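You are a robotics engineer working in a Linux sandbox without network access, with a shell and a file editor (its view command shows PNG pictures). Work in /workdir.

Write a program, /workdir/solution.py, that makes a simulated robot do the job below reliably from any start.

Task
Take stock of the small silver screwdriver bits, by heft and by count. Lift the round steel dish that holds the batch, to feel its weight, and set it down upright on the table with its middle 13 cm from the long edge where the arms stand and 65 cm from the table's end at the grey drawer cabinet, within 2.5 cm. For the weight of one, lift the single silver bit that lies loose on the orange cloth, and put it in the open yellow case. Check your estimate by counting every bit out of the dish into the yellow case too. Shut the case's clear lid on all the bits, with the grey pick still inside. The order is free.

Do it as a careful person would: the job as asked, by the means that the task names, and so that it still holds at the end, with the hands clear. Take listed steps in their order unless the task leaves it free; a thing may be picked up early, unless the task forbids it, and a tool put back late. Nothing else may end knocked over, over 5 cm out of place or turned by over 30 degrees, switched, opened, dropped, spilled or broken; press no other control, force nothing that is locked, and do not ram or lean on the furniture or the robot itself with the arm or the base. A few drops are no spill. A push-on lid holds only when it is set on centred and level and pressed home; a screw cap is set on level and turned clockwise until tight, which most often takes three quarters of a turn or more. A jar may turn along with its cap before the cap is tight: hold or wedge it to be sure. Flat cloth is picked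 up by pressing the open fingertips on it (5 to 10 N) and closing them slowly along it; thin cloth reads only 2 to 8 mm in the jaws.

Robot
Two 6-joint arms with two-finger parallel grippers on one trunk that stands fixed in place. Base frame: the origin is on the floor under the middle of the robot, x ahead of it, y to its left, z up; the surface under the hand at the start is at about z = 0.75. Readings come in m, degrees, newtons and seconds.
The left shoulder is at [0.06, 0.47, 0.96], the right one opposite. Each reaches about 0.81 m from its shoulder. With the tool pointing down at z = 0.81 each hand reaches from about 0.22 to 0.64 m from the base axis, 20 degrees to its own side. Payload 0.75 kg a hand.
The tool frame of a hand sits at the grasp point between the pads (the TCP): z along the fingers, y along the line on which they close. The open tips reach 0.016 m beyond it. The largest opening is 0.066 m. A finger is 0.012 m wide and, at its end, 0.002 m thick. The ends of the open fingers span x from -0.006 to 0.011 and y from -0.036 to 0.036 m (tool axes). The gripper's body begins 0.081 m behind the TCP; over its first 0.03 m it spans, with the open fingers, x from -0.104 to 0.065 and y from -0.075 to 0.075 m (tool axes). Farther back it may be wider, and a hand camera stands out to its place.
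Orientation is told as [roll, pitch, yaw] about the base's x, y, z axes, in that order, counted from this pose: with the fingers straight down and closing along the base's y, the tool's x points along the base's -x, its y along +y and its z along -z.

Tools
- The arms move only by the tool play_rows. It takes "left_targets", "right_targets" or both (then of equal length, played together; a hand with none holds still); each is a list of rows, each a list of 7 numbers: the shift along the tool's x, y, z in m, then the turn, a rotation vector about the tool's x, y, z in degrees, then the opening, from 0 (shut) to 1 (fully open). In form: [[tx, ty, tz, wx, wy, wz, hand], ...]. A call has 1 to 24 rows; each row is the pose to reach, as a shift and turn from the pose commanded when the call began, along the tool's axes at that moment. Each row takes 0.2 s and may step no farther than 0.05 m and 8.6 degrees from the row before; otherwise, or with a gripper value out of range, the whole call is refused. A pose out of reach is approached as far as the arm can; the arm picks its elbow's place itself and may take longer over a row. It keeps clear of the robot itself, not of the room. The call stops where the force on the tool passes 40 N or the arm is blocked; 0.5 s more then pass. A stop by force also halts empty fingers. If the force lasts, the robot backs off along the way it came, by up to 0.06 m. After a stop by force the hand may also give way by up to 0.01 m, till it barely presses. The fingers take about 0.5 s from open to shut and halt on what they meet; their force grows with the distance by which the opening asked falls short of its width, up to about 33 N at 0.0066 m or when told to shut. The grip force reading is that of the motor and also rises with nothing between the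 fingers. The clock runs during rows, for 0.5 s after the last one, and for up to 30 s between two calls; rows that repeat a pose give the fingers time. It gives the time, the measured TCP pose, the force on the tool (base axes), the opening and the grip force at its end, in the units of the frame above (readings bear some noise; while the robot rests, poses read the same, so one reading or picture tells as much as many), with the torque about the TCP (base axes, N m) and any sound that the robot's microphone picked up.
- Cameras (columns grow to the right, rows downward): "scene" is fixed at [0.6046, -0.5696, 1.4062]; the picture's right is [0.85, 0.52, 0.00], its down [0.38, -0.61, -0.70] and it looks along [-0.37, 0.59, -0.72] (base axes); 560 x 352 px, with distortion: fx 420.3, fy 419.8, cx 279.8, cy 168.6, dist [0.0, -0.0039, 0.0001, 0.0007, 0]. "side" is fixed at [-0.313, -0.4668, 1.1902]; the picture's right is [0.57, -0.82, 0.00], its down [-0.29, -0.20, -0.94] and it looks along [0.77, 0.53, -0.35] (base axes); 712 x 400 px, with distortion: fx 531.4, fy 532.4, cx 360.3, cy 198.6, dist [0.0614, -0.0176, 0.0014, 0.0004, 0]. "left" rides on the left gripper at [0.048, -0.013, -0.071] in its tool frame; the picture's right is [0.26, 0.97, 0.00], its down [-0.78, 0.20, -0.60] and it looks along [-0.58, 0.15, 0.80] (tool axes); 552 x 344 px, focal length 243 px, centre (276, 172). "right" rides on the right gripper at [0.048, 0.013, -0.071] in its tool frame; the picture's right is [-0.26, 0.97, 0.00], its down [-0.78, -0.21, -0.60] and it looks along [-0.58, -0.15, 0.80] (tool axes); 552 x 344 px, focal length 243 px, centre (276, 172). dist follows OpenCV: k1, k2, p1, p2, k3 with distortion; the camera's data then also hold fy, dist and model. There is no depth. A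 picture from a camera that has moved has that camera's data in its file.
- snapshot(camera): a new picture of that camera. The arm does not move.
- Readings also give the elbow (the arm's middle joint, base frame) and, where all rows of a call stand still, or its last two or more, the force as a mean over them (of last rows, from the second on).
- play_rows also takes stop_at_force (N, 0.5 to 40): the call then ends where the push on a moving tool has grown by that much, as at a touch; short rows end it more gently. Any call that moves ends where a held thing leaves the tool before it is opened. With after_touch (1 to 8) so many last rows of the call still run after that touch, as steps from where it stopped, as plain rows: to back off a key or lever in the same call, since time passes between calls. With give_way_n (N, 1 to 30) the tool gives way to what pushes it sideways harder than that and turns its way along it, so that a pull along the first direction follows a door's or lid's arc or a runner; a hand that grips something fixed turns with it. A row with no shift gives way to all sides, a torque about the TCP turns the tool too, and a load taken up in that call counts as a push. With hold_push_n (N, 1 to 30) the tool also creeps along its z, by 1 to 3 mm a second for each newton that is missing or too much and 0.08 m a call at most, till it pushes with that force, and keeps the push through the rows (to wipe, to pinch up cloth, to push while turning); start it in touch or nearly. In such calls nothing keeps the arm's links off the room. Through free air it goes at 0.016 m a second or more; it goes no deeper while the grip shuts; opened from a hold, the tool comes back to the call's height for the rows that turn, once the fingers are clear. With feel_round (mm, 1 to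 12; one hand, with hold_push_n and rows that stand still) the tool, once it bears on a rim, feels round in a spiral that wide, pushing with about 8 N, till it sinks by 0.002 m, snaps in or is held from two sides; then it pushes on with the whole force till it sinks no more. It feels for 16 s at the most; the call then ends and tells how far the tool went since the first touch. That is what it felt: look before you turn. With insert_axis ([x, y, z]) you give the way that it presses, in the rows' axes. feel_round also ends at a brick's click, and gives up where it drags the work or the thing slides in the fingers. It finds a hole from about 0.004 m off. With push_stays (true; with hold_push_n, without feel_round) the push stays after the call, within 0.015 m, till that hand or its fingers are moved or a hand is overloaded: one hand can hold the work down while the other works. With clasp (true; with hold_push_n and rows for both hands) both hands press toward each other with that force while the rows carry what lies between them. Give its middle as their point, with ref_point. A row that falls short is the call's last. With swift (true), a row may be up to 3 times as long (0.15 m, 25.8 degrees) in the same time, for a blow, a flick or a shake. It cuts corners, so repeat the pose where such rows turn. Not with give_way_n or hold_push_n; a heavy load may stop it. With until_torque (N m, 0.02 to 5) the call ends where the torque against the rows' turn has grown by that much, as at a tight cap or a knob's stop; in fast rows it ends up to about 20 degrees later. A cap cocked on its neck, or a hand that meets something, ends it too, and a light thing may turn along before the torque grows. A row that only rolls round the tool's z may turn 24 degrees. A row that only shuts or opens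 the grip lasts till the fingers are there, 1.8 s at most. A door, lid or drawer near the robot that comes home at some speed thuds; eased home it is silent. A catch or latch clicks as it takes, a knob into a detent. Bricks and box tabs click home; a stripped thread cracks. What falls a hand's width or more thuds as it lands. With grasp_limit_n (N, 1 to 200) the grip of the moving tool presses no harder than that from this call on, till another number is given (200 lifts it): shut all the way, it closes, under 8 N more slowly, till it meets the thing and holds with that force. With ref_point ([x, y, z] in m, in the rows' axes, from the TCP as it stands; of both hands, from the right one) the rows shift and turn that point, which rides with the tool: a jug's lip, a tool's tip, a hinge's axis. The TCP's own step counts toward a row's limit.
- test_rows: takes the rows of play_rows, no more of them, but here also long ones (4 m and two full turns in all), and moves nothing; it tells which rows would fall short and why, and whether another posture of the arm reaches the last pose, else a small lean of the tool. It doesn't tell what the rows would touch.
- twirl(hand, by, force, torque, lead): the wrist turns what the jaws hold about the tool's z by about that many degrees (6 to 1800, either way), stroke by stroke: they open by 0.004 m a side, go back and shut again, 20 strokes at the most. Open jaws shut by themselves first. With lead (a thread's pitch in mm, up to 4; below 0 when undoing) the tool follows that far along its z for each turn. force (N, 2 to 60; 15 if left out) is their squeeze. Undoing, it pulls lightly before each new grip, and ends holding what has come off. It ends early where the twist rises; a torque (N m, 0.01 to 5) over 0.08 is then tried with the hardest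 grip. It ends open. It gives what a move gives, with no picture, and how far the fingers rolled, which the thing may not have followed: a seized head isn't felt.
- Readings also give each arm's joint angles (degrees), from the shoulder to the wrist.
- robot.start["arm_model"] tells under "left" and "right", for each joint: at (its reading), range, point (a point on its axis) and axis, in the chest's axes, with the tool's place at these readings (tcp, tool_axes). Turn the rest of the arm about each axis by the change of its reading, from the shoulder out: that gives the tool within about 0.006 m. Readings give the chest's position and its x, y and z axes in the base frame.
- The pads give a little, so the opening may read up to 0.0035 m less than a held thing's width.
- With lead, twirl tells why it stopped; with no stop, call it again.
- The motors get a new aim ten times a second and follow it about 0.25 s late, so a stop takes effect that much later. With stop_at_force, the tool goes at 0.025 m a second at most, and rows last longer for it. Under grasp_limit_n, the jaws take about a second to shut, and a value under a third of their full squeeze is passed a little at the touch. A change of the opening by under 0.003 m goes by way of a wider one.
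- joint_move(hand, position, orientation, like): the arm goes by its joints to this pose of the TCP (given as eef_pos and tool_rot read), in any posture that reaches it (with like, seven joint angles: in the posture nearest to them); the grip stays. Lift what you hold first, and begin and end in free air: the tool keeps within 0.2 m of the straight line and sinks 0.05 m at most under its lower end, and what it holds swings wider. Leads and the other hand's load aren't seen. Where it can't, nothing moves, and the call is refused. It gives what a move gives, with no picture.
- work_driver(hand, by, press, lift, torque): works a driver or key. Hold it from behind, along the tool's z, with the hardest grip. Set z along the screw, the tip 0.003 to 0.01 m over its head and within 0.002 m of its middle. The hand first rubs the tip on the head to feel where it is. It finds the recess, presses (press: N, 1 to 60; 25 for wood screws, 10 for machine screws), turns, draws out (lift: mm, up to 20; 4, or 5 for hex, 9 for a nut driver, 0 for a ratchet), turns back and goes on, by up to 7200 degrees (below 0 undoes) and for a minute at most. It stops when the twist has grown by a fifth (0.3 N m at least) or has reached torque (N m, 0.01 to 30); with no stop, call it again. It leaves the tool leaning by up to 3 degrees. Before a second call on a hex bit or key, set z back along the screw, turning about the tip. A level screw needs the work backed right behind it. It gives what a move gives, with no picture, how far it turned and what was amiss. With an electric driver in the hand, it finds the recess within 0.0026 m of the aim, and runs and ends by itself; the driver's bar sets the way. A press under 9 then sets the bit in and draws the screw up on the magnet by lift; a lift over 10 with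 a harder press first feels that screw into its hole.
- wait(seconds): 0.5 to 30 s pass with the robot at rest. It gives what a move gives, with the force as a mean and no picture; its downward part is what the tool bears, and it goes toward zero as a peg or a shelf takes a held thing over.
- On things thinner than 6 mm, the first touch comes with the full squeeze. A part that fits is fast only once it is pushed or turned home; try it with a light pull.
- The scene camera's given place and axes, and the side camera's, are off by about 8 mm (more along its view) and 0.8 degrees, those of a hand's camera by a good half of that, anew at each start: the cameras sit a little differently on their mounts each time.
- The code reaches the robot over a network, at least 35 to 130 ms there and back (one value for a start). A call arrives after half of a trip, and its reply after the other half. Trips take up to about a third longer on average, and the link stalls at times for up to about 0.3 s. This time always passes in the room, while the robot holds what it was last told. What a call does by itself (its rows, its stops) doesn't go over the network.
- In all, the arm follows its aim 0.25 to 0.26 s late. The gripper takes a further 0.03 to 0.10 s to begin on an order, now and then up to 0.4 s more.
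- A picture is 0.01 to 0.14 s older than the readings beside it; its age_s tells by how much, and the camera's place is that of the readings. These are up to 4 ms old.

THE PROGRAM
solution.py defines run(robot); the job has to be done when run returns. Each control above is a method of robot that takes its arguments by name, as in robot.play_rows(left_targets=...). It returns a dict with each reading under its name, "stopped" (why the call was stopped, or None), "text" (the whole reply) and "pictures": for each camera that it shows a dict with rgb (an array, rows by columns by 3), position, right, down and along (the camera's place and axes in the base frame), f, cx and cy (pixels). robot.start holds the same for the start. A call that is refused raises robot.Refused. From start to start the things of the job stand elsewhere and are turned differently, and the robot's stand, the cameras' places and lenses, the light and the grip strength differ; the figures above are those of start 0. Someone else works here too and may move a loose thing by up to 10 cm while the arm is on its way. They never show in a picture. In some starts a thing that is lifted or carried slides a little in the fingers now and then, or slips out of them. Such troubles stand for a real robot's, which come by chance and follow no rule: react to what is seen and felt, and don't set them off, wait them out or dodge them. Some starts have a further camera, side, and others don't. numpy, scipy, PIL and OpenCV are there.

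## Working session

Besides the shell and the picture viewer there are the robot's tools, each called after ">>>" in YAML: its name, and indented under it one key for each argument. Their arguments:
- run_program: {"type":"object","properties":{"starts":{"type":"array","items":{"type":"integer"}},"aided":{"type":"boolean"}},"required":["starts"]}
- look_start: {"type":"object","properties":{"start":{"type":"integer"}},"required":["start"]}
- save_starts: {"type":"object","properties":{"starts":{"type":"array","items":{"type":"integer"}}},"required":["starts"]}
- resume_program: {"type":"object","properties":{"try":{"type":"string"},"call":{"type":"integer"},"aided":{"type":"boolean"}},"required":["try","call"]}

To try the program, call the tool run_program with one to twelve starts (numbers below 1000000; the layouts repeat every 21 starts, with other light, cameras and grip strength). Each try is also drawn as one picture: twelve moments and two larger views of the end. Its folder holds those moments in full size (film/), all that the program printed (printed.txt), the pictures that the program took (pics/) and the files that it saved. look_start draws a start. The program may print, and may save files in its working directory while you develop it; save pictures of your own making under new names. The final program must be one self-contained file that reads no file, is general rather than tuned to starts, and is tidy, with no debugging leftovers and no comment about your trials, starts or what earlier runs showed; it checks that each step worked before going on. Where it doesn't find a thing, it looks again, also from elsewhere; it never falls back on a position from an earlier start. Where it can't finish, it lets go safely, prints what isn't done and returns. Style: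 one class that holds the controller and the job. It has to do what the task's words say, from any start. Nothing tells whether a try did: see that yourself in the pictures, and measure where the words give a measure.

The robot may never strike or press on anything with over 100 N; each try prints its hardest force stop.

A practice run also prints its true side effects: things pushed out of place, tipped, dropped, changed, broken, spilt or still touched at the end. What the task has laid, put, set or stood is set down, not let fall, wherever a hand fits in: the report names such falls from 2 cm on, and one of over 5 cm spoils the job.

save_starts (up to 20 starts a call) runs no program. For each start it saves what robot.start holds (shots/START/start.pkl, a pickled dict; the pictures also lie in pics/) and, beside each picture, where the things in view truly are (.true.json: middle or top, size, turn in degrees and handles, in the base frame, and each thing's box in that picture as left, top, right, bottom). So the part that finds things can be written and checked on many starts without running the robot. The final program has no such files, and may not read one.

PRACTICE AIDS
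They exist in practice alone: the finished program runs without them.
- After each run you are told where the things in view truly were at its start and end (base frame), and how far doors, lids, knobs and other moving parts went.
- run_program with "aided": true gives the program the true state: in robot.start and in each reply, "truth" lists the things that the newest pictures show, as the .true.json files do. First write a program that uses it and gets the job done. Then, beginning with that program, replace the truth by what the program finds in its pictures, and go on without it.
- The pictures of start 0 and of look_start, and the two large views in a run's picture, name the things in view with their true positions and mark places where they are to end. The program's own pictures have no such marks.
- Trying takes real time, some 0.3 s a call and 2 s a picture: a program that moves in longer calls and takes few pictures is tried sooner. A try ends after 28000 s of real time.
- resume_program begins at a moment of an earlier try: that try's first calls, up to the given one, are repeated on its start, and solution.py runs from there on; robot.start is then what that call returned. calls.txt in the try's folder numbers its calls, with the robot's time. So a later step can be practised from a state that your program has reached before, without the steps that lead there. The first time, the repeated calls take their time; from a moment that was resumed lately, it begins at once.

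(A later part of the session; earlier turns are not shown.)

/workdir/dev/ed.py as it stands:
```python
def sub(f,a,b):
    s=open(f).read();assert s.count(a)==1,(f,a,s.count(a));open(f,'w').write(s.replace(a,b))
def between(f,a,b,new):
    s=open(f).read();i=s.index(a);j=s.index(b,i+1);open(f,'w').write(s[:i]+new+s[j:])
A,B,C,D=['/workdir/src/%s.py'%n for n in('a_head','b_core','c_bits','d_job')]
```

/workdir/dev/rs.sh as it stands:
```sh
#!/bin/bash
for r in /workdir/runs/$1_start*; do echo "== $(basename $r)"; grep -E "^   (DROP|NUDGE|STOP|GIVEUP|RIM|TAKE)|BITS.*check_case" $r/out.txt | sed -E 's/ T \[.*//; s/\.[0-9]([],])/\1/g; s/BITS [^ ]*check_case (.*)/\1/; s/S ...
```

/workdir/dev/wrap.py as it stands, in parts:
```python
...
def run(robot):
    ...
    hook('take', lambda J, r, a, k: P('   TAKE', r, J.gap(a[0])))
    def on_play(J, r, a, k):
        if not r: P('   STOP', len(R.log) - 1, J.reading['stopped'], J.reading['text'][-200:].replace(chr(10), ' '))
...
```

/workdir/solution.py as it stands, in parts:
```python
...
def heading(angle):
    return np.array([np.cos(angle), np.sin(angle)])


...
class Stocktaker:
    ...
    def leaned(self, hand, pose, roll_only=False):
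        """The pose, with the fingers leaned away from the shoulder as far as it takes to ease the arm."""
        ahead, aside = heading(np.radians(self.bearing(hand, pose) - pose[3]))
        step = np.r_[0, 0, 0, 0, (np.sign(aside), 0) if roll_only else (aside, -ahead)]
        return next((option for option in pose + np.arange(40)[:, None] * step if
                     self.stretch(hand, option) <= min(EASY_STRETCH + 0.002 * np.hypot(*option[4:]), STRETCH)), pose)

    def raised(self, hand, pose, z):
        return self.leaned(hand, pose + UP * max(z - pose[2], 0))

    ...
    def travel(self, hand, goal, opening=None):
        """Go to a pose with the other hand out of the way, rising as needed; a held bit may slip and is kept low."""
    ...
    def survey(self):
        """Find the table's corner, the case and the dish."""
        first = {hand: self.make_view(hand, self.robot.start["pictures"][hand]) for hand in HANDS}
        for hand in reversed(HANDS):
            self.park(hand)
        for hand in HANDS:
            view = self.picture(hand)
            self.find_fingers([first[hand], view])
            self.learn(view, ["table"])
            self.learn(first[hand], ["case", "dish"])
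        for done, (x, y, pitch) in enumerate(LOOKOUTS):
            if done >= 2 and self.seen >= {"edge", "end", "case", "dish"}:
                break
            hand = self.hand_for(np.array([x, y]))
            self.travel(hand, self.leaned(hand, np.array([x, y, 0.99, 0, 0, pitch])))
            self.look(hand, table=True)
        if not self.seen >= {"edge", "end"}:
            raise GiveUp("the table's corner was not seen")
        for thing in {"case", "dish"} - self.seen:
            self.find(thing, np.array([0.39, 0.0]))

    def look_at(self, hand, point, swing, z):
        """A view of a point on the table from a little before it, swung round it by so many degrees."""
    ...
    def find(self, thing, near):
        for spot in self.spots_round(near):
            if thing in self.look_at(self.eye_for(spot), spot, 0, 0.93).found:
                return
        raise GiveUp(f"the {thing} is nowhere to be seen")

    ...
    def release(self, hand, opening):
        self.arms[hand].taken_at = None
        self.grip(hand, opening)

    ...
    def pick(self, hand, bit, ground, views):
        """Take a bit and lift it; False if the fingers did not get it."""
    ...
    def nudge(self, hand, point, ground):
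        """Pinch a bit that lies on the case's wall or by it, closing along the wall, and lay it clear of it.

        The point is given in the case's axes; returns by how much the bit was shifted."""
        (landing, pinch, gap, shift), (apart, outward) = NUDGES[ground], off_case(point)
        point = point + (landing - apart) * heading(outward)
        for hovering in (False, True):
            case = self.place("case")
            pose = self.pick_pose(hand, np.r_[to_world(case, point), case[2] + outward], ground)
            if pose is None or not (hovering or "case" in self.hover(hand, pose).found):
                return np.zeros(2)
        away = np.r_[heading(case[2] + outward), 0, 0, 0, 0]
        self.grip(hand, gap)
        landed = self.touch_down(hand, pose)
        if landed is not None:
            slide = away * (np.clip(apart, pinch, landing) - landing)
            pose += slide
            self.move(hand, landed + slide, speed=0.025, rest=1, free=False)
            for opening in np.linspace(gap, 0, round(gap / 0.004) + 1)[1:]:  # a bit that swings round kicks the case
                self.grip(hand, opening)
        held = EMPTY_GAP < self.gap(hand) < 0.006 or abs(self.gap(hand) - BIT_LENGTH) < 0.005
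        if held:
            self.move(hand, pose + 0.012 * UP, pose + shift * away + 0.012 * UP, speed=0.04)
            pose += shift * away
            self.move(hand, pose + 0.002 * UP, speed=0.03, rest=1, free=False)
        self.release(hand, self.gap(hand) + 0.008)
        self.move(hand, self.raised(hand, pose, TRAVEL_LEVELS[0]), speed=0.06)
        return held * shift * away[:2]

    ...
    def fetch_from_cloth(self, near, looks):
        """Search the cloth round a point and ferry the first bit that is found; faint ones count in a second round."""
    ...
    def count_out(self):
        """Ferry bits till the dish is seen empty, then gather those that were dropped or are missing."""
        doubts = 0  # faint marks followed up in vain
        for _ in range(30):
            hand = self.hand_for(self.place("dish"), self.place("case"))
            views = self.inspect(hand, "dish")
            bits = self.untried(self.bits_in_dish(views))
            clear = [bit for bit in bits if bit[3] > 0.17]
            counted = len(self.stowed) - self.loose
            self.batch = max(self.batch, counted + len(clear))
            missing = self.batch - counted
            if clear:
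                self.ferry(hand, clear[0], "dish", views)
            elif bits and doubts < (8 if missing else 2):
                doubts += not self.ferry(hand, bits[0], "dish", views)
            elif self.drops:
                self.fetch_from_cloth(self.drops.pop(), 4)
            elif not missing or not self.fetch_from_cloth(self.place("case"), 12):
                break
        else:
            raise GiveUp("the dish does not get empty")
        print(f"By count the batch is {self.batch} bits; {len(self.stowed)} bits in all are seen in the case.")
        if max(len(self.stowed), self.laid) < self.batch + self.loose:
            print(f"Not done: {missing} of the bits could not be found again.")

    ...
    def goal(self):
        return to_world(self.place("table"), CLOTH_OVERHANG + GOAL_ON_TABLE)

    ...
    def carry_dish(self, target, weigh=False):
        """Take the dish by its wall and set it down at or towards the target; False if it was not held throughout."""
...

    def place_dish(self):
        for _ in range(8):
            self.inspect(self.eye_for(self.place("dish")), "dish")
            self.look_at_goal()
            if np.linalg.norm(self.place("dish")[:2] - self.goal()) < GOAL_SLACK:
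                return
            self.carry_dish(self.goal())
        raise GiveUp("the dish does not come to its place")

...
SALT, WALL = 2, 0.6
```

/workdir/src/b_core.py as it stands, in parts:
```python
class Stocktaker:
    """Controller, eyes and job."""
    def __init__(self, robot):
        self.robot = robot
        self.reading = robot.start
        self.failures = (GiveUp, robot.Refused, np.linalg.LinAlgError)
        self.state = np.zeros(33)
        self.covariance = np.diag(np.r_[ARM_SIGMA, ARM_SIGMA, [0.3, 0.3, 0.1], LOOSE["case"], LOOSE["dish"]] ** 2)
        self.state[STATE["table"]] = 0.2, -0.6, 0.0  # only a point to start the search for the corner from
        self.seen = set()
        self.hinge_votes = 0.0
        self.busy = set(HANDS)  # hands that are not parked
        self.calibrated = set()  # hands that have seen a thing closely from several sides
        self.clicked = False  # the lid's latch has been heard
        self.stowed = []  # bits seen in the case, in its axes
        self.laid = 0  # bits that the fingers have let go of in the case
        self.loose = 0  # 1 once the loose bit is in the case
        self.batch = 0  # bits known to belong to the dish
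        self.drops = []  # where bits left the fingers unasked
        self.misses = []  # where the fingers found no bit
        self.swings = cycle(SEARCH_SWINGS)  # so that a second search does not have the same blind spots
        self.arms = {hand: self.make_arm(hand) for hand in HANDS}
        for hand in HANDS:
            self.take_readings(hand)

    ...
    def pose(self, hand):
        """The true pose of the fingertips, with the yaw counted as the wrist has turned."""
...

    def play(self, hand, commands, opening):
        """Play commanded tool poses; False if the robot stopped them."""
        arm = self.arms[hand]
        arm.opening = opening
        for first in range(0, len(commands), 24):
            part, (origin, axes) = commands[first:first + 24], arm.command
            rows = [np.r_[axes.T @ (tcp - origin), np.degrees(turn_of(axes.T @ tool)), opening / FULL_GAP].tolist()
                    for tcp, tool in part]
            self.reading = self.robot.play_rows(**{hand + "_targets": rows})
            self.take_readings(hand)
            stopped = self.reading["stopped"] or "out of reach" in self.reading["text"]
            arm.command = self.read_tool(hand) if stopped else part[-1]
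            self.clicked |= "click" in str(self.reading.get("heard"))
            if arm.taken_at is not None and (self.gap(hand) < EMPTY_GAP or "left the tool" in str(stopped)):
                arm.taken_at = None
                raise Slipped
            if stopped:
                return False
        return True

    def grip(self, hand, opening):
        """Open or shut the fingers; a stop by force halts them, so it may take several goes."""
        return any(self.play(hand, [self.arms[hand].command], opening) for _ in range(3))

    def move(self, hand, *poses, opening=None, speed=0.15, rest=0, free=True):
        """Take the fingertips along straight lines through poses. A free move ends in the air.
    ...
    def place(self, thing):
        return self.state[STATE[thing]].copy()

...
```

```bash
cd /workdir && dev/rs.sh 029 | cut -c1-700; grep -E "BITS.*check_case|DROP" runs/029_start14/out.txt | cut -c1-230
```

```text
== 029_start0
T; DROP wall -20 70; -; n=0 | NUDGE cloth [-23, 69] [0, 0]; NUDGE cloth [-20, 71] [-0, 0]; NUDGE cloth [-14, 74] [-0, 0]; NUDGE cloth [-14, 74] [-0, 0]; NUDGE cloth [-14, 76] [-0, 0]; NUDGE cloth [-10, 75] [-0, 0]; NUDGE cloth [-9, 75] [-0, 0]; NUDGE cloth [-11, 82] [-0, 25]; T; -; n=1 | T; T; DROP rim -27 -19; RIM [-35, -16]; NUDGE rim [-35, -16] [0, 0]; -; n=2 | T; DROP wall -41 -1; -; n=2 | NUDGE cloth [-47, -3] [-25, 0]; T; -; n=3 | T; 
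== 029_start10
T; DROP wall -7 70; -; n=0 | NUDGE cloth [-4, 72] [0, 25]; T; -; n=1 | T; T; DROP rim -29 -20; -; n=2 | T; DROP rim 10 61; RIM [-35, -11]; NUDGE rim [-35, -11] [0, -0]; RIM [8, 63]; NUDGE rim [8, 63] [0, -0]; -; n=2 | NUDGE cloth [-2, 79] [0, 25]; T; -; n=3 | T; 
== 029_start13
T; DROP wall -41 29; -; n=0 | NUDGE cloth [-42, 31] [-25, -0]; T; -; n=1 | T; T; DROP rim -25 -1; -; n=2 | T; DROP wall -2 72; -; n=2 | NUDGE cloth [-5, 73] [0, 0]; T; -; n=3 | T; 
== 029_start14
T; DROP wall -11 -73; -; n=0 | NUDGE cloth [-10, -74] [-0, -0]; GIVEUP Traceback (most recent call last):; GIVEUP Traceback (most recent call last):; T; T; DROP wall -43 -33; -; n=0 | T; DROP rim -3 60; -; n=0 | NUDGE cloth [-42, -32] [-25, 0]; T; -; n=1 | T; 
== 029_start4
T; DROP wall -41 -25; -; n=0 | NUDGE cloth [-42, -23] [-25, 0]; T; -; n=1 | T; T; DROP wall -19 68; -; n=1 | T; DROP rim -30 -23; -; n=2 | NUDGE cloth [-15, 71] [0, 25]; T; -; n=3 | T; 
== 029_start5
T; DROP rim -9 54; -; n=1 | T; F; T; DROP rim -34 -30; RIM [-35, -38]; NUDGE rim [-35, -38] [0, 0]; -; n=2 | T; DROP rim -31 37; -; n=3 | 
   DROP wall -11 -73
   BITS stow_loose_bit/fetch_from_cloth/ferry/check_case [] T [[339.0, -135.0, 752.0], [346.0, -235.0, 766.0], [316.0, -265.0, 766.0]]
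   DROP wall -43 -33
   BITS count_out/ferry/check_case [] T [[342.0, -177.0, 752.0], [308.0, -89.0, 752.0], [318.0, -264.0, 766.0]]
   DROP rim -3 60
   BITS count_out/ferry/check_case [] T [[342.0, -177.0, 752.0], [308.0, -89.0, 752.0], [349.0, -6.0, 757.0]]
   BITS count_out/fetch_from_cloth/ferry/check_case [(-9.0, -29.0, 0, 0.41)] T [[342.0, -177.0, 752.0], [345.0, -87.0, 756.0], [355.0, -6.0, 757.0]]
```

```bash
cd /workdir && grep -nE "BITS|NUDGE|TAKE|STOP|nudge" runs/029_start14/out.txt | grep -v "\[\] T" | sed -E 's/count_out\/|stow_loose_bit\/|fetch_from_cloth\///g; s/\.0([],])/\1/g' | cut -c1-200 | awk 'NR<=26 || NR>60' | head -70
```

```text
21:   BITS fetch_from_cloth [(260, -33, 90, 0.41)] T [[266, -30, 752], [346, -235, 766], [316, -265, 766]]
24:   BITS ferry/pick/line_up [(260, -35, 90, 0.32)] T [[266, -30, 752], [346, -235, 766], [316, -265, 766]]
33:   TAKE True 0.003
52:   BITS fetch_from_cloth [(334, -139, 172, 0.32)] T [[339, -135, 752], [346, -235, 766], [316, -265, 766]]
53:46 ferry/nudge/hover/travel r t 78.7 to [334, -147.2, 790] [90, 0, 0] err [-2.3, -3.5, -5.3] gap 0.0659 Fz 4.0  
54:47 ferry/nudge/hover r LOOK  case [344.7, -64.5] -0.3 T[349, -60] 
55:49 ferry/nudge/touch_down r t 81.8 to [334, -146.7, 759] [90, 0, 0] err [0.3, -0.4, 0.3] gap 0.044 Fz 4.2  
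56:50 ferry/nudge/touch_down r t 83.2 to [334, -146.7, 748] [90, 0, 0] err [0.6, 0.1, 2.3] gap 0.0443 Fz 11.2  
57:51 ferry/nudge/touch_down r t 84.3 to [334, -146.7, 760.3] [90, 0, 0] err [-0.3, -1, -3.3] gap 0.044 Fz -8.7  
58:52 ferry/nudge/touch_down r t 85.3 to [334, -146.7, 754.3] [90, 0, 0] err [2.2, 3.3, 2.5] gap 0.044 Fz 3.7  
59:53 ferry/nudge/touch_down r t 86.5 to [334, -146.7, 750.3] [90, 0, 0] err [0.8, 1.5, 1.1] gap 0.044 Fz 4.4  
60:54 ferry/nudge/touch_down r t 87.4 to [334, -146.7, 749.3] [90, 0, 0] err [1, 1, 1.7] gap 0.044 Fz 4.4  
61:55 ferry/nudge/touch_down r t 88.4 to [334, -146.7, 748.3] [90, 0, 0] err [0.8, 1.1, 2.2] gap 0.044 Fz 7.7  
62:56 ferry/nudge r t 89.6 to [334, -138.6, 748.3] [90, 0, 0] err [1.4, 1.5, 2.1] gap 0.044 Fz 2.8  
63:69 ferry/nudge r t 104.1 to [334, -138.6, 803] [90, 0, 0] err [0.3, 0.5, 0.4] gap 0.0081 Fz -8.6  
64:   NUDGE cloth [-10.3, -74.1] [-0, -0]
121:   BITS fetch_from_cloth [(341, -181, 38, 0.22)] T [[342, -177, 752], [346, -235, 766], [316, -265, 766]]
185:   BITS fetch_from_cloth [(551, -111, 7, 0.27)] T [[342, -177, 752], [346, -235, 766], [316, -265, 766]]
254:   BITS fetch_from_cloth [(673, -56, 165, 0.23)] T [[342, -177, 752], [346, -235, 766], [316, -265, 766]]
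257:   BITS fetch_from_cloth [(638, 140, 150, 0.2)] T [[342, -177, 752], [346, -235, 766], [316, -265, 766]]
260:   BITS fetch_from_cloth [(542, -112, 165, 0.24)] T [[342, -177, 752], [346, -235, 766], [316, -265, 766]]
271:   BITS fetch_from_cloth [(290, 158, 112, 0.22)] T [[342, -177, 752], [346, -235, 766], [316, -265, 766]]
280:   BITS ferry/pick/line_up [(261, 166, 90, 0.24)] T [[342, -177, 752], [346, -235, 766], [316, -265, 766]]
296:   BITS fetch_from_cloth [(458, 66, 0, 0.19)] T [[342, -177, 752], [346, -235, 766], [316, -265, 766]]
320:   BITS fetch_from_cloth [(541, -499, 0, 0.2)] T [[342, -177, 752], [346, -235, 766], [316, -265, 766]]
448:   BITS fetch_from_cloth [(341, -181, 38, 0.23)] T [[342, -177, 752], [346, -235, 766], [316, -265, 766]]
886:   TAKE True 0.0027
902:   BITS ferry/check_case [(-9, -29, 0, 0.41)] T [[342, -177, 752], [345, -87, 756], [355, -6, 757]]
1004:   BITS fetch_from_cloth [(673, -53, 158, 0.23)] T [[342, -177, 752], [345, -87, 756], [355, -6, 757]]
1007:   BITS fetch_from_cloth [(629, 146, 165, 0.23), (570, 116, 68, 0.2)] T [[342, -177, 752], [345, -87, 756], [355, -6, 757]]
1061:   TAKE True 0.0024
```

```bash
cd /workdir && grep -E "nudge|NUDGE" runs/029_start0/out.txt | sed -E 's/count_out\/|stow_loose_bit\/|fetch_from_cloth\/|ferry\///g; s/\.0([],])/\1/g' | grep -E "LOOK|^[0-9]+ nudge l|^[0-9]+ nudge r|NUDGE" | cut -c1-150 | head -20
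```

```text
50 nudge/hover r LOOK  case [398.6, -61.6] -0.5 T[399, -60] 
60 nudge r t 103.9 to [376.1, 10.9, 749] [89, -3, -5] err [0.8, 0.5, 3.1] gap 0.0439 Fz -6.6  
73 nudge r t 118.9 to [376.1, 10.9, 803] [89, -3, -5] err [0.7, -1.2, 0.9] gap 0.0079 Fz -7.0  
   NUDGE cloth [-23.1, 69.8] [0, 0]
81 nudge/hover r LOOK  case [399.3, -63.3] 0.1 T[399, -63] 
88 nudge r t 149.8 to [379, 9, 751.5] [90, -3, -5] err [0.6, 0.4, 0.8] gap 0.0439 Fz -6.9  
101 nudge r t 165.4 to [379, 9, 803] [90, -3, -5] err [0.2, -0.6, -0.4] gap 0.0079 Fz -7.5  
   NUDGE cloth [-20.1, 71.3] [-0, 0]
113 nudge/hover r LOOK  case [398.9, -64.7] 0.8 T[398, -65] 
123 nudge r t 211.0 to [383, 9.2, 749.5] [91, -4, -6] err [0.9, 0.7, 2.8] gap 0.0439 Fz -6.7  
136 nudge r t 226.7 to [383, 9.2, 803] [91, -4, -6] err [1, -0.7, 2.7] gap 0.0079 Fz -7.5  
   NUDGE cloth [-14.9, 74.1] [-0, 0]
146 nudge/hover r LOOK  case [398.8, -65.6] 0.9 T[399, -65] 
155 nudge r t 262.6 to [381, 8.2, 750] [91, -3, -5] err [0.1, 2.1, 2] gap 0.0439 Fz -4.2  
168 nudge r t 275.7 to [381, 8.2, 803] [91, -3, -5] err [-0.4, -1.5, -2.3] gap 0.0079 Fz -8.1  
   NUDGE cloth [-14.6, 74.1] [-0, 0]
180 nudge/hover r LOOK  case [399.3, -65.8] 1.0 T[399, -65] 
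188 nudge r t 315.2 to [381.9, 10.1, 750.9] [91, -3, -5] err [2.4, -1.4, 1.1] gap 0.0436 Fz -6.8  
201 nudge r t 331.8 to [381.9, 10.1, 803] [91, -3, -5] err [0.5, -1.9, 0.4] gap 0.0079 Fz -7.1  
   NUDGE cloth [-14, 76.2] [-0, 0]
```

```bash
cd /workdir && python3 - <<'EOF'
exec(open('dev/ed.py').read())
sub(B,'''    def play(self, hand, commands, opening):''','''    def play(self, hand, commands, opening, **options):''')
sub(B,'''self.robot.play_rows(**{hand + "_targets": rows})''','''self.robot.play_rows(**{hand + "_targets": rows}, **options)''')
sub(B,'''    def grip(self, hand, opening):''','''    def grip(self, hand, opening, force=200):''')
sub(B,'''[self.arms[hand].command], opening) for _ in range(3))''','''[self.arms[hand].command], opening, grasp_limit_n=force) for _ in range(3))''')
sub(D,'''            for opening in np.linspace(gap, 0, round(gap / 0.004) + 1)[1:]:  # a bit that swings round kicks the case
                self.grip(hand, opening)
''','''            for _ in range(2):  # the fingers are slow under so light a force; a harder one would shoot the bit off
                self.grip(hand, 0.0, force=5)
''')
sub(D,'''        doubts = 0  # faint marks followed up in vain
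''','''        doubts, shifted = 0, False  # faint marks followed up in vain; the dish was moved to look under its edge
''')
sub(D,'''            elif not missing or not self.fetch_from_cloth(self.place("case"), 12):
                break
''','''            elif not missing:
                break
            elif not self.fetch_from_cloth(self.place("case"), 12):
                if shifted or self.laid >= self.batch + self.loose:
                    break
                shifted, self.misses = self.shift_dish(), []
''')
sub(D,'''    def place_dish(self):''','''    def shift_dish(self):
        """Take the dish to its goal or, if it is there, back to where it stood; False if it was not held throughout."""
        dish = self.place("dish")[:2]
        return self.carry_dish(max(self.goal(), self.dish_home, key=lambda spot: np.linalg.norm(spot - dish)))

    def place_dish(self):''')
sub(D,'''            self.find(thing, np.array([0.39, 0.0]))
''','''            self.find(thing, np.array([0.39, 0.0]))
        self.dish_home = self.place("dish")[:2]
''')
sub(B,'''        self.swings = cycle''','''        self.dish_home = None  # where the dish stood at first
        self.swings = cycle''')
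EOF
grep -n -A3 "def place(self" src/b_core.py; awk 'length>120{print FILENAME": "FNR": "length}' src/*.py
cat > dev/gap.py <<'EOF'

# ---- development harness: the first bit from the dish is let go on the cloth just outside the dish's rim ----
def disturbed(R, P):
    rng = np.random.default_rng(int(abs(sum(R.start['left_eef_pos']) * 1e4)) + SALT)
    J = Stocktaker(R); put = J.put_in_case; pick = J.pick; todo = []
    def picking(h, bit, ground, views):
        r = pick(h, bit, ground, views)
        if r and ground == 'dish' and not hasattr(J, 'first'): todo.append(1); J.first = 1
        return r
    def dropping(h):
        if not todo: return put(h)
        todo.clear(); case, dish = J.place('case'), J.place('dish')
        a = np.arctan2(*(case - dish)[1::-1]) + rng.uniform(-0.3, 0.3); r = rng.uniform(0.072, 0.084)
        p = J.pose(h); p[:3] = *(dish[:2] + r * heading(a)), 0.795; p[3] += rng.uniform(-40, 40); p[4:] = 0; p = J.leaned(h, p)
        P('   DROP', round(r * 1e3), round(np.degrees(a)))
        J.travel(h, J.raised(h, p, 0.803)); J.move(h, p, speed=0.04, rest=1, free=False); J.release(h, 0.012); J.move(h, J.raised(h, p, 0.81))
        raise Slipped
    J.pick, J.put_in_case = picking, dropping
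    return J
EOF
sed -i 's/def on_play(J, r, a, k):/def on_play(J, r, a, k):\n        if k.get("grasp_limit_n") == 5: P("   PINCH", J.gap(a[0]), J.reading[a[0] + "_gripper_force"], J.reading["time_s"])/' dev/wrap.py; sed -i 's/DROP|NUDGE/DROP|PINCH|NUDGE/' dev/rs.sh
(cat src/*.py dev/wrap.py dev/rim.py; echo "SALT, WALL = 2, 0.6") > solution.py; python3 -c "import ast;ast.parse(open('/workdir/solution.py').read())"
```

```text
462:    def place(self, thing):
463-        return self.state[STATE[thing]].copy()
464-
465-    def vote_on_hinge(self, view):
```

>>> run_program:
  starts: [0,13,14]
  aided: true

```text
start 0: the program ran to its end; ended at 560 s after 322 calls; force stops 0; side effects: none; picture: runs/030_start0/film.png
truly, at the start (base frame, m): steel parts dish middle [0.38, -0.25, 0.771], turned -90.0 degrees; orange work table top [0.69, 0.372, 0.75], turned -90.0 degrees; driver bit middle [0.316, -0.03, 0.752], turned -90.0 degrees; yellow bit case middle [0.399, -0.06, 0.756], turned -90.0 degrees; driver bit middle [0.396, -0.235, 0.766], turned -90.0 degrees; driver bit middle [0.366, -0.265, 0.766], turned -90.0 degrees; bit case lid middle [0.465, -0.06, 0.786], turned to 125.3 degrees (shut 0.0, open 180.0); plastic opening pick middle [0.393, -0.019, 0.755], turned -90.0 degrees; blue parts tray middle [0.62, -0.27, 0.759], turned -87.0 degrees
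truly, at the end (base frame, m): steel parts dish middle [0.371, 0.103, 0.771], turned -98.0 degrees; orange work table top [0.69, 0.372, 0.75], turned -90.0 degrees; driver bit middle [0.415, -0.088, 0.756], turned 168.0 degrees; yellow bit case middle [0.426, -0.058, 0.756], turned -92.0 degrees; driver bit middle [0.415, -0.08, 0.756], turned 166.0 degrees; driver bit middle [0.41, -0.108, 0.756], turned 178.0 degrees; bit case lid middle [0.427, -0.058, 0.766], turned to 0.0 degrees (shut 0.0, open 180.0); blue parts tray middle [0.62, -0.27, 0.759], turned -87.0 degrees; dusting brush middle [0.644, -0.47, 0.754], turned -6.0 degrees
truly, parts that move: bit case lid turns from 0 (shut) to 180 (open) degrees: 125.3 at the start, 0 to 127 on the way, 0 at the end; dryer heat switch slides from 0 (shut) to 9 (open) mm: -0 at the start, -0 to -0 on the way, -0 at the end; socket box switch turns from -12 (shut) to 12 (open) degrees: 12 at the start, 12 to 12 on the way, 12 at the end; silver laptop lid turns from 0 (shut) to 130 (open) degrees: -0 at the start, -0 to -0 on the way, -0 at the end
One bit weighs 0.0 N; the joints tell no finer than about 1 N.
slipped at 40 stow_loose_bit/fetch_from_cloth/ferry
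One bit weighs 0.7 N; the joints tell no finer than about 1 N.
The dish with its batch weighs about 2.3 N.
slipped at 135 count_out/ferry
slipped at 161 count_out/ferry
By count the batch is 2 bits; 3 bits in all are seen in the case.

start 13: the program ran to its end; ended at 586 s after 353 calls; force stops 0; side effects: none; picture: runs/030_start13/film.png
truly, at the start (base frame, m): steel parts dish middle [0.38, -0.15, 0.771], turned -90.0 degrees; orange work table top [0.69, 0.472, 0.75], turned -90.0 degrees; driver bit middle [0.316, 0.07, 0.752], turned -90.0 degrees; yellow bit case middle [0.399, 0.04, 0.756], turned -90.0 degrees; driver bit middle [0.396, -0.135, 0.766], turned -90.0 degrees; driver bit middle [0.366, -0.165, 0.766], turned -90.0 degrees; bit case lid middle [0.465, 0.04, 0.786], turned to 125.3 degrees (shut 0.0, open 180.0); plastic opening pick middle [0.393, 0.081, 0.755], turned -90.0 degrees; hair dryer cord middle [0.626, 0.208, 0.756]; blue parts tray middle [0.62, -0.17, 0.759], turned -87.0 degrees
truly, at the end (base frame, m): steel parts dish middle [0.371, 0.197, 0.771], turned -96.0 degrees; orange work table top [0.69, 0.472, 0.75], turned -90.0 degrees; driver bit middle [0.393, 0.011, 0.756], turned 4.0 degrees; yellow bit case middle [0.398, 0.035, 0.756], turned -87.0 degrees; driver bit middle [0.383, -0.014, 0.756], turned -178.0 degrees; driver bit middle [0.381, 0.034, 0.756], turned 2.0 degrees; bit case lid middle [0.399, 0.035, 0.766], turned to 0.0 degrees (shut 0.0, open 180.0); dryer heat switch middle [0.599, 0.587, 0.798], slid to -0.0 (shut 0.0, open 0.009); dryer power switch middle [0.626, 0.583, 0.808], slid to -0.0 (shut 0.0, open 0.009); plastic opening pick middle [0.392, 0.08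, 0.755], turned -87.0 degrees; dusting brush middle [0.644, -0.37, 0.754], turned -6.0 degrees
truly, parts that move: bit case lid turns from 0 (shut) to 180 (open) degrees: 125.3 at the start, 0 to 128.6 on the way, 0 at the end; dryer heat switch slides from 0 (shut) to 9 (open) mm: -0 at the start, -0 to -0 on the way, -0 at the end; dryer power switch slides from 0 (shut) to 9 (open) mm: -0 at the start, -0 to -0 on the way, -0 at the end; socket box switch turns from -12 (shut) to 12 (open) degrees: 12 at the start, 12 to 12 on the way, 12 at the end
One bit weighs 0.0 N; the joints tell no finer than about 1 N.
slipped at 39 stow_loose_bit/fetch_from_cloth/ferry
One bit weighs 0.2 N; the joints tell no finer than about 1 N.
The dish with its batch weighs about 3.8 N.
slipped at 133 count_out/ferry
slipped at 180 count_out/ferry
By count the batch is 2 bits; 3 bits in all are seen in the case.

start 14: the program ran to its end; ended at 499 s after 311 calls; force stops 0; side effects: none; picture: runs/030_start14/film.png
truly, at the start (base frame, m): steel parts dish middle [0.33, -0.25, 0.771], turned -90.0 degrees; orange work table top [0.64, 0.373, 0.75], turned -90.0 degrees; driver bit middle [0.266, -0.03, 0.752], turned -90.0 degrees; yellow bit case middle [0.349, -0.06, 0.756], turned -90.0 degrees; driver bit middle [0.346, -0.235, 0.766], turned -90.0 degrees; driver bit middle [0.316, -0.265, 0.766], turned -90.0 degrees; bit case lid middle [0.415, -0.06, 0.786], turned to 125.3 degrees (shut 0.0, open 180.0); plastic opening pick middle [0.343, -0.019, 0.755], turned -90.0 degrees; hair dryer cord middle [0.576, 0.108, 0.756]; blue parts tray middle [0.57, -0.27, 0.759], turned -87.0 degrees; dusting brush middle [0.594, -0.469, 0.754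], turned -6.0 degrees; spare memory module middle [0.73, -0.39, 0.752], turned -102.0 degrees
truly, at the end (base frame, m): steel parts dish middle [0.326, 0.1, 0.771], turned -99.0 degrees; orange work table top [0.64, 0.373, 0.75], turned -90.0 degrees; driver bit middle [0.337, -0.088, 0.756], turned 0.0 degrees; yellow bit case middle [0.349, -0.057, 0.756], turned -89.0 degrees; driver bit middle [0.331, -0.108, 0.756], turned 177.0 degrees; driver bit middle [0.365, -0.11, 0.756], turned 0.0 degrees; bit case lid middle [0.35, -0.057, 0.766], turned to 0.1 degrees (shut 0.0, open 180.0); dryer heat switch middle [0.549, 0.487, 0.798], slid to -0.0 (shut 0.0, open 0.009); dryer power switch middle [0.576, 0.483, 0.808], slid to -0.0 (shut 0.0, open 0.009); dusting brush middle [0.594, -0.469, 0.754], turned -6.0 degrees; blue parts tray middle [0.57, -0.27, 0.759], turned -87.0 degrees; hair dryer middle [0.595, 0.531, 0.792], turned -99.0 degrees
truly, parts that move: bit case lid turns from 0 (shut) to 180 (open) degrees: 125.3 at the start, 0.1 to 126.4 on the way, 0.1 at the end; dryer heat switch slides from 0 (shut) to 9 (open) mm: -0 at the start, -0 to -0 on the way, -0 at the end; dryer power switch slides from 0 (shut) to 9 (open) mm: -0 at the start, -0 to -0 on the way, -0 at the end; socket box switch turns from -12 (shut) to 12 (open) degrees: 12 at the start, 12 to 12 on the way, 12 at the end
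One bit weighs 0.0 N; the joints tell no finer than about 1 N.
slipped at 37 stow_loose_bit/fetch_from_cloth/ferry
One bit weighs 0.0 N; the joints tell no finer than about 1 N.
The dish with its batch weighs about 3.6 N.
slipped at 128 count_out/ferry
slipped at 156 count_out/ferry/travel
By count the batch is 2 bits; 3 bits in all are seen in the case.
```

```bash
cd /workdir && dev/rs.sh 030 | cut -c1-900; grep -E "nudge.*LOOK|check_case/inspect/look_at . LOOK" runs/030_start0/out.txt | sed -E 's/count_out\/|stow_loose_bit\/|fetch_from_cloth\/|ferry\///g' | cut -c1-110 | awk 'NR%2==1' | head -20
```

```text
== 030_start0
T; DROP wall -20 70; -; n=0 | PINCH 0.0277 6.5 100.5; PINCH 0.0277 6.0 101.4; NUDGE cloth [-18, 70] [-0, 25]; T; -; n=1 | T; T; DROP rim -27 -19; -; n=2 | T; DROP wall -41 -1; -; n=2 | PINCH 0.0 19.3 305.5; PINCH 0.0 18.9 306.4; NUDGE cloth [-50, -4] [-0, -0]; PINCH 0.0 1.1 339.3; PINCH 0.0 1.0 340.2; NUDGE cloth [-48, 0] [-0, -0]; T; -; n=3 | T; 
== 030_start13
T; DROP wall -41 29; -; n=0 | PINCH 0.0035 6.7 93.3; PINCH 0.0035 7.0 94.1; NUDGE cloth [-41, 31] [-25, -0]; T; -; n=1 | T; T; DROP rim -25 -1; RIM [-35, 0]; PINCH 0.0 20.2 238.9; PINCH 0.0 20.9 239.6; NUDGE rim [-35, 0] [0, -0]; -; n=2 | T; DROP wall -2 72; -; n=2 | PINCH 0.0277 3.0 376.1; PINCH 0.0277 3.7 376.8; NUDGE cloth [-3, 73] [-0, 25]; T; -; n=3 | T; 
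== 030_start14
T; DROP wall -11 -73; -; n=0 | PINCH 0.0 7.1 87.2; PINCH 0.0 7.2 88.0; NUDGE cloth [-9, -73] [-0, -0]; T; -; n=1 | T; T; DROP wall -43 -33; -; n=1 | T; DROP rim -3 60; -; n=1 | F; PINCH 0.0038 6.7 298.9; PINCH 0.0038 7.4 299.7; NUDGE cloth [-43, -34] [-25, -0]; T; -; n=2 | T; -; n=3 | T; 
42 check_case/inspect/look_at r LOOK  case [397.8, -62.2] -0.3 T[398.0, -62.0] dish [376.1, -251.4] T[380.0, -
46 check_case/inspect/look_at r LOOK  case [398.0, -62.9] -0.1 T[398.0, -62.0] 
90 check_case/inspect/look_at r LOOK  case [398.9, -63.5] 0.2 T[400.0, -63.0] dish [376.8, -250.6] T[380.0, -2
94 check_case/inspect/look_at r LOOK  case [399.3, -63.6] 0.2 T[400.0, -63.0] 
139 check_case/inspect/look_at r LOOK  case [400.0, -63.5] 0.3 T[400.0, -63.0] dish [380.9, -250.5] T[383.0, -
163 check_case/inspect/look_at r LOOK  case [402.6, -63.5] 0.3 T[407.0, -63.0] 
167 check_case/inspect/look_at r LOOK  case [404.4, -62.8] 0.5 T[407.0, -63.0] 
199 nudge/hover r LOOK  case [405.6, -62.8] 0.7 T[407.0, -63.0] 
231 check_case/inspect/look_at r LOOK  case [433.2, -62.4] 0.9 T[435.0, -62.0] 
```

```bash
cd /workdir && awk '/^199 /,/^231 /' runs/030_start0/out.txt | sed -E 's/count_out\/|stow_loose_bit\/|fetch_from_cloth\/|ferry\///g; s/\.0([],])/\1/g' | cut -c1-170
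```

```text
199 nudge/hover r LOOK  case [405.6, -62.8] 0.7 T[407, -63] 
201 nudge/touch_down r t 328.7 to [352.6, -63.1, 759] [1, 0, 0] err [1.2, 2.2, 1.6] gap 0.0436 Fz 4.9  
202 nudge/touch_down r t 330.2 to [352.6, -63.1, 748] [1, 0, 0] err [-0.8, -0.1, 2] gap 0.0439 Fz 9.5  
203 nudge/touch_down r t 331.5 to [352.6, -63.1, 760] [1, 0, 0] err [-2.8, -2.5, -4.4] gap 0.0436 Fz -8.3  
204 nudge/touch_down r t 332.5 to [352.6, -63.1, 754] [1, 0, 0] err [2.4, 1.5, 1.5] gap 0.0436 Fz -2.3  
205 nudge/touch_down r t 333.8 to [352.6, -63.1, 750] [1, 0, 0] err [0.8, 0.5, 0.9] gap 0.0436 Fz 4.6  
206 nudge/touch_down r t 334.8 to [352.6, -63.1, 749] [1, 0, 0] err [0.4, 0.3, 1.1] gap 0.0436 Fz 6.8  
207 nudge r t 335.9 to [357.1, -63, 749] [1, 0, 0] err [-1.1, 0.3, 1.3] gap 0.0436 Fz 4.8  
   PINCH 0.0 1.1 339.3
   PINCH 0.0 1.0 340.2
211 nudge r t 343.1 to [357.1, -63, 803] [1, 0, 0] err [1.4, -0.6, 0.2] gap 0.0079 Fz -8.7  
   NUDGE cloth [-48.6, 0.3] [-0, -0]
212 pick/line_up/hover/travel r t 345.2 to [357, -63, 790] [0, 0, 0] err [-1.8, 0.8, -0.3] gap 0.066 Fz 3.9  
213 pick/line_up/hover r LOOK  case [434.1, -62.9] 0.7 MOVED T[435, -63] 
   BITS pick/line_up [(357, -52, 0, 0.44)] T [[425, -94, 756], [424, -86, 756], [357, -52, 752]]
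215 pick/touch_down r t 348.7 to [357, -52, 759] [0, 0, 0] err [0.4, 0.2, 1.7] gap 0.0182 Fz 4.1  
216 pick/touch_down r t 350.2 to [357, -52, 748] [0, 0, 0] err [-0.1, -0.1, 2.3] gap 0.0182 Fz 9.2  
217 pick/touch_down r t 351.4 to [357, -52, 760.3] [0, 0, 0] err [-0.7, 0.9, -1.2] gap 0.0182 Fz -6.7  
218 pick/touch_down r t 352.7 to [357, -52, 754.3] [0, 0, 0] err [-1.2, 0.2, 0.1] gap 0.0182 Fz 5.4  
219 pick/touch_down r t 353.7 to [357, -52, 750.3] [0, 0, 0] err [1.8, -1.4, 0.1] gap 0.0182 Fz 5.0  
   TAKE True 0.003
221 pick r t 356.6 to [357, -52, 803] [0, 0, 0] err [0.5, -0.7, 0.2] gap 0.0026 Fz -8.2 HOLD top 0.803 
222 put_in_case/travel r t 358.7 to [421.7, -113.1, 786] [1, 0, 0] err [1.4, -2, -0.2] gap 0.0026 Fz 5.5 HOLD top 0.803 
223 put_in_case r LOOK  case [433.8, -62.9] 0.8 T[435, -63] 
224 put_in_case r t 360.4 to [421.6, -113.1, 767] [1, 0, 0] err [-0.2, 1.3, 0] gap 0.0026 Fz 4.4 HOLD top 0.767 
225 put_in_case r t 361.7 to [421.6, -113.1, 757] [1, 0, 0] err [0.1, 0.9, 0.8] gap 0.0026 Fz 5.4 HOLD top 0.757 
227 put_in_case r t 364.7 to [421.6, -113.1, 803] [1, 0, 0] err [0.7, -0.1, 0.4] gap 0.0056 Fz -7.5  
228 check_case/inspect/look_at/travel r t 367.2 to [363.9, -65.9, 865] [2, 0, 0] err [-1.8, 1.2, 0.5] gap 0.0657 Fz -8.4  
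229 check_case/inspect/look_at r LOOK  case [433.4, -62.6] 0.9 T[435, -62] dish [380.2, -249.5] T[383, -250] 
230 check_case/inspect/look_at/travel r t 370.6 to [385.9, -114.3, 850] [48, 0, 0] err [0.4, 0.1, 1.1] gap 0.0657 Fz -2.7  
231 check_case/inspect/look_at r LOOK  case [433.2, -62.4] 0.9 T[435, -62] 
```

```bash
cd /workdir && python3 - <<'EOF'
exec(open('dev/ed.py').read())
sub(D,'''            for _ in range(2):  # the fingers are slow under so light a force; a harder one would shoot the bit off
                self.grip(hand, 0.0, force=5)
''','''            self.grip(hand, 0.0, force=5)  # pinched harder by its ends, a bit shoots off
''')
EOF
(cat src/*.py dev/wrap.py dev/gap.py; echo "SALT = 1") > solution.py; python3 -c "import ast;ast.parse(open('/workdir/solution.py').read())"
```

```text
(no output)
```

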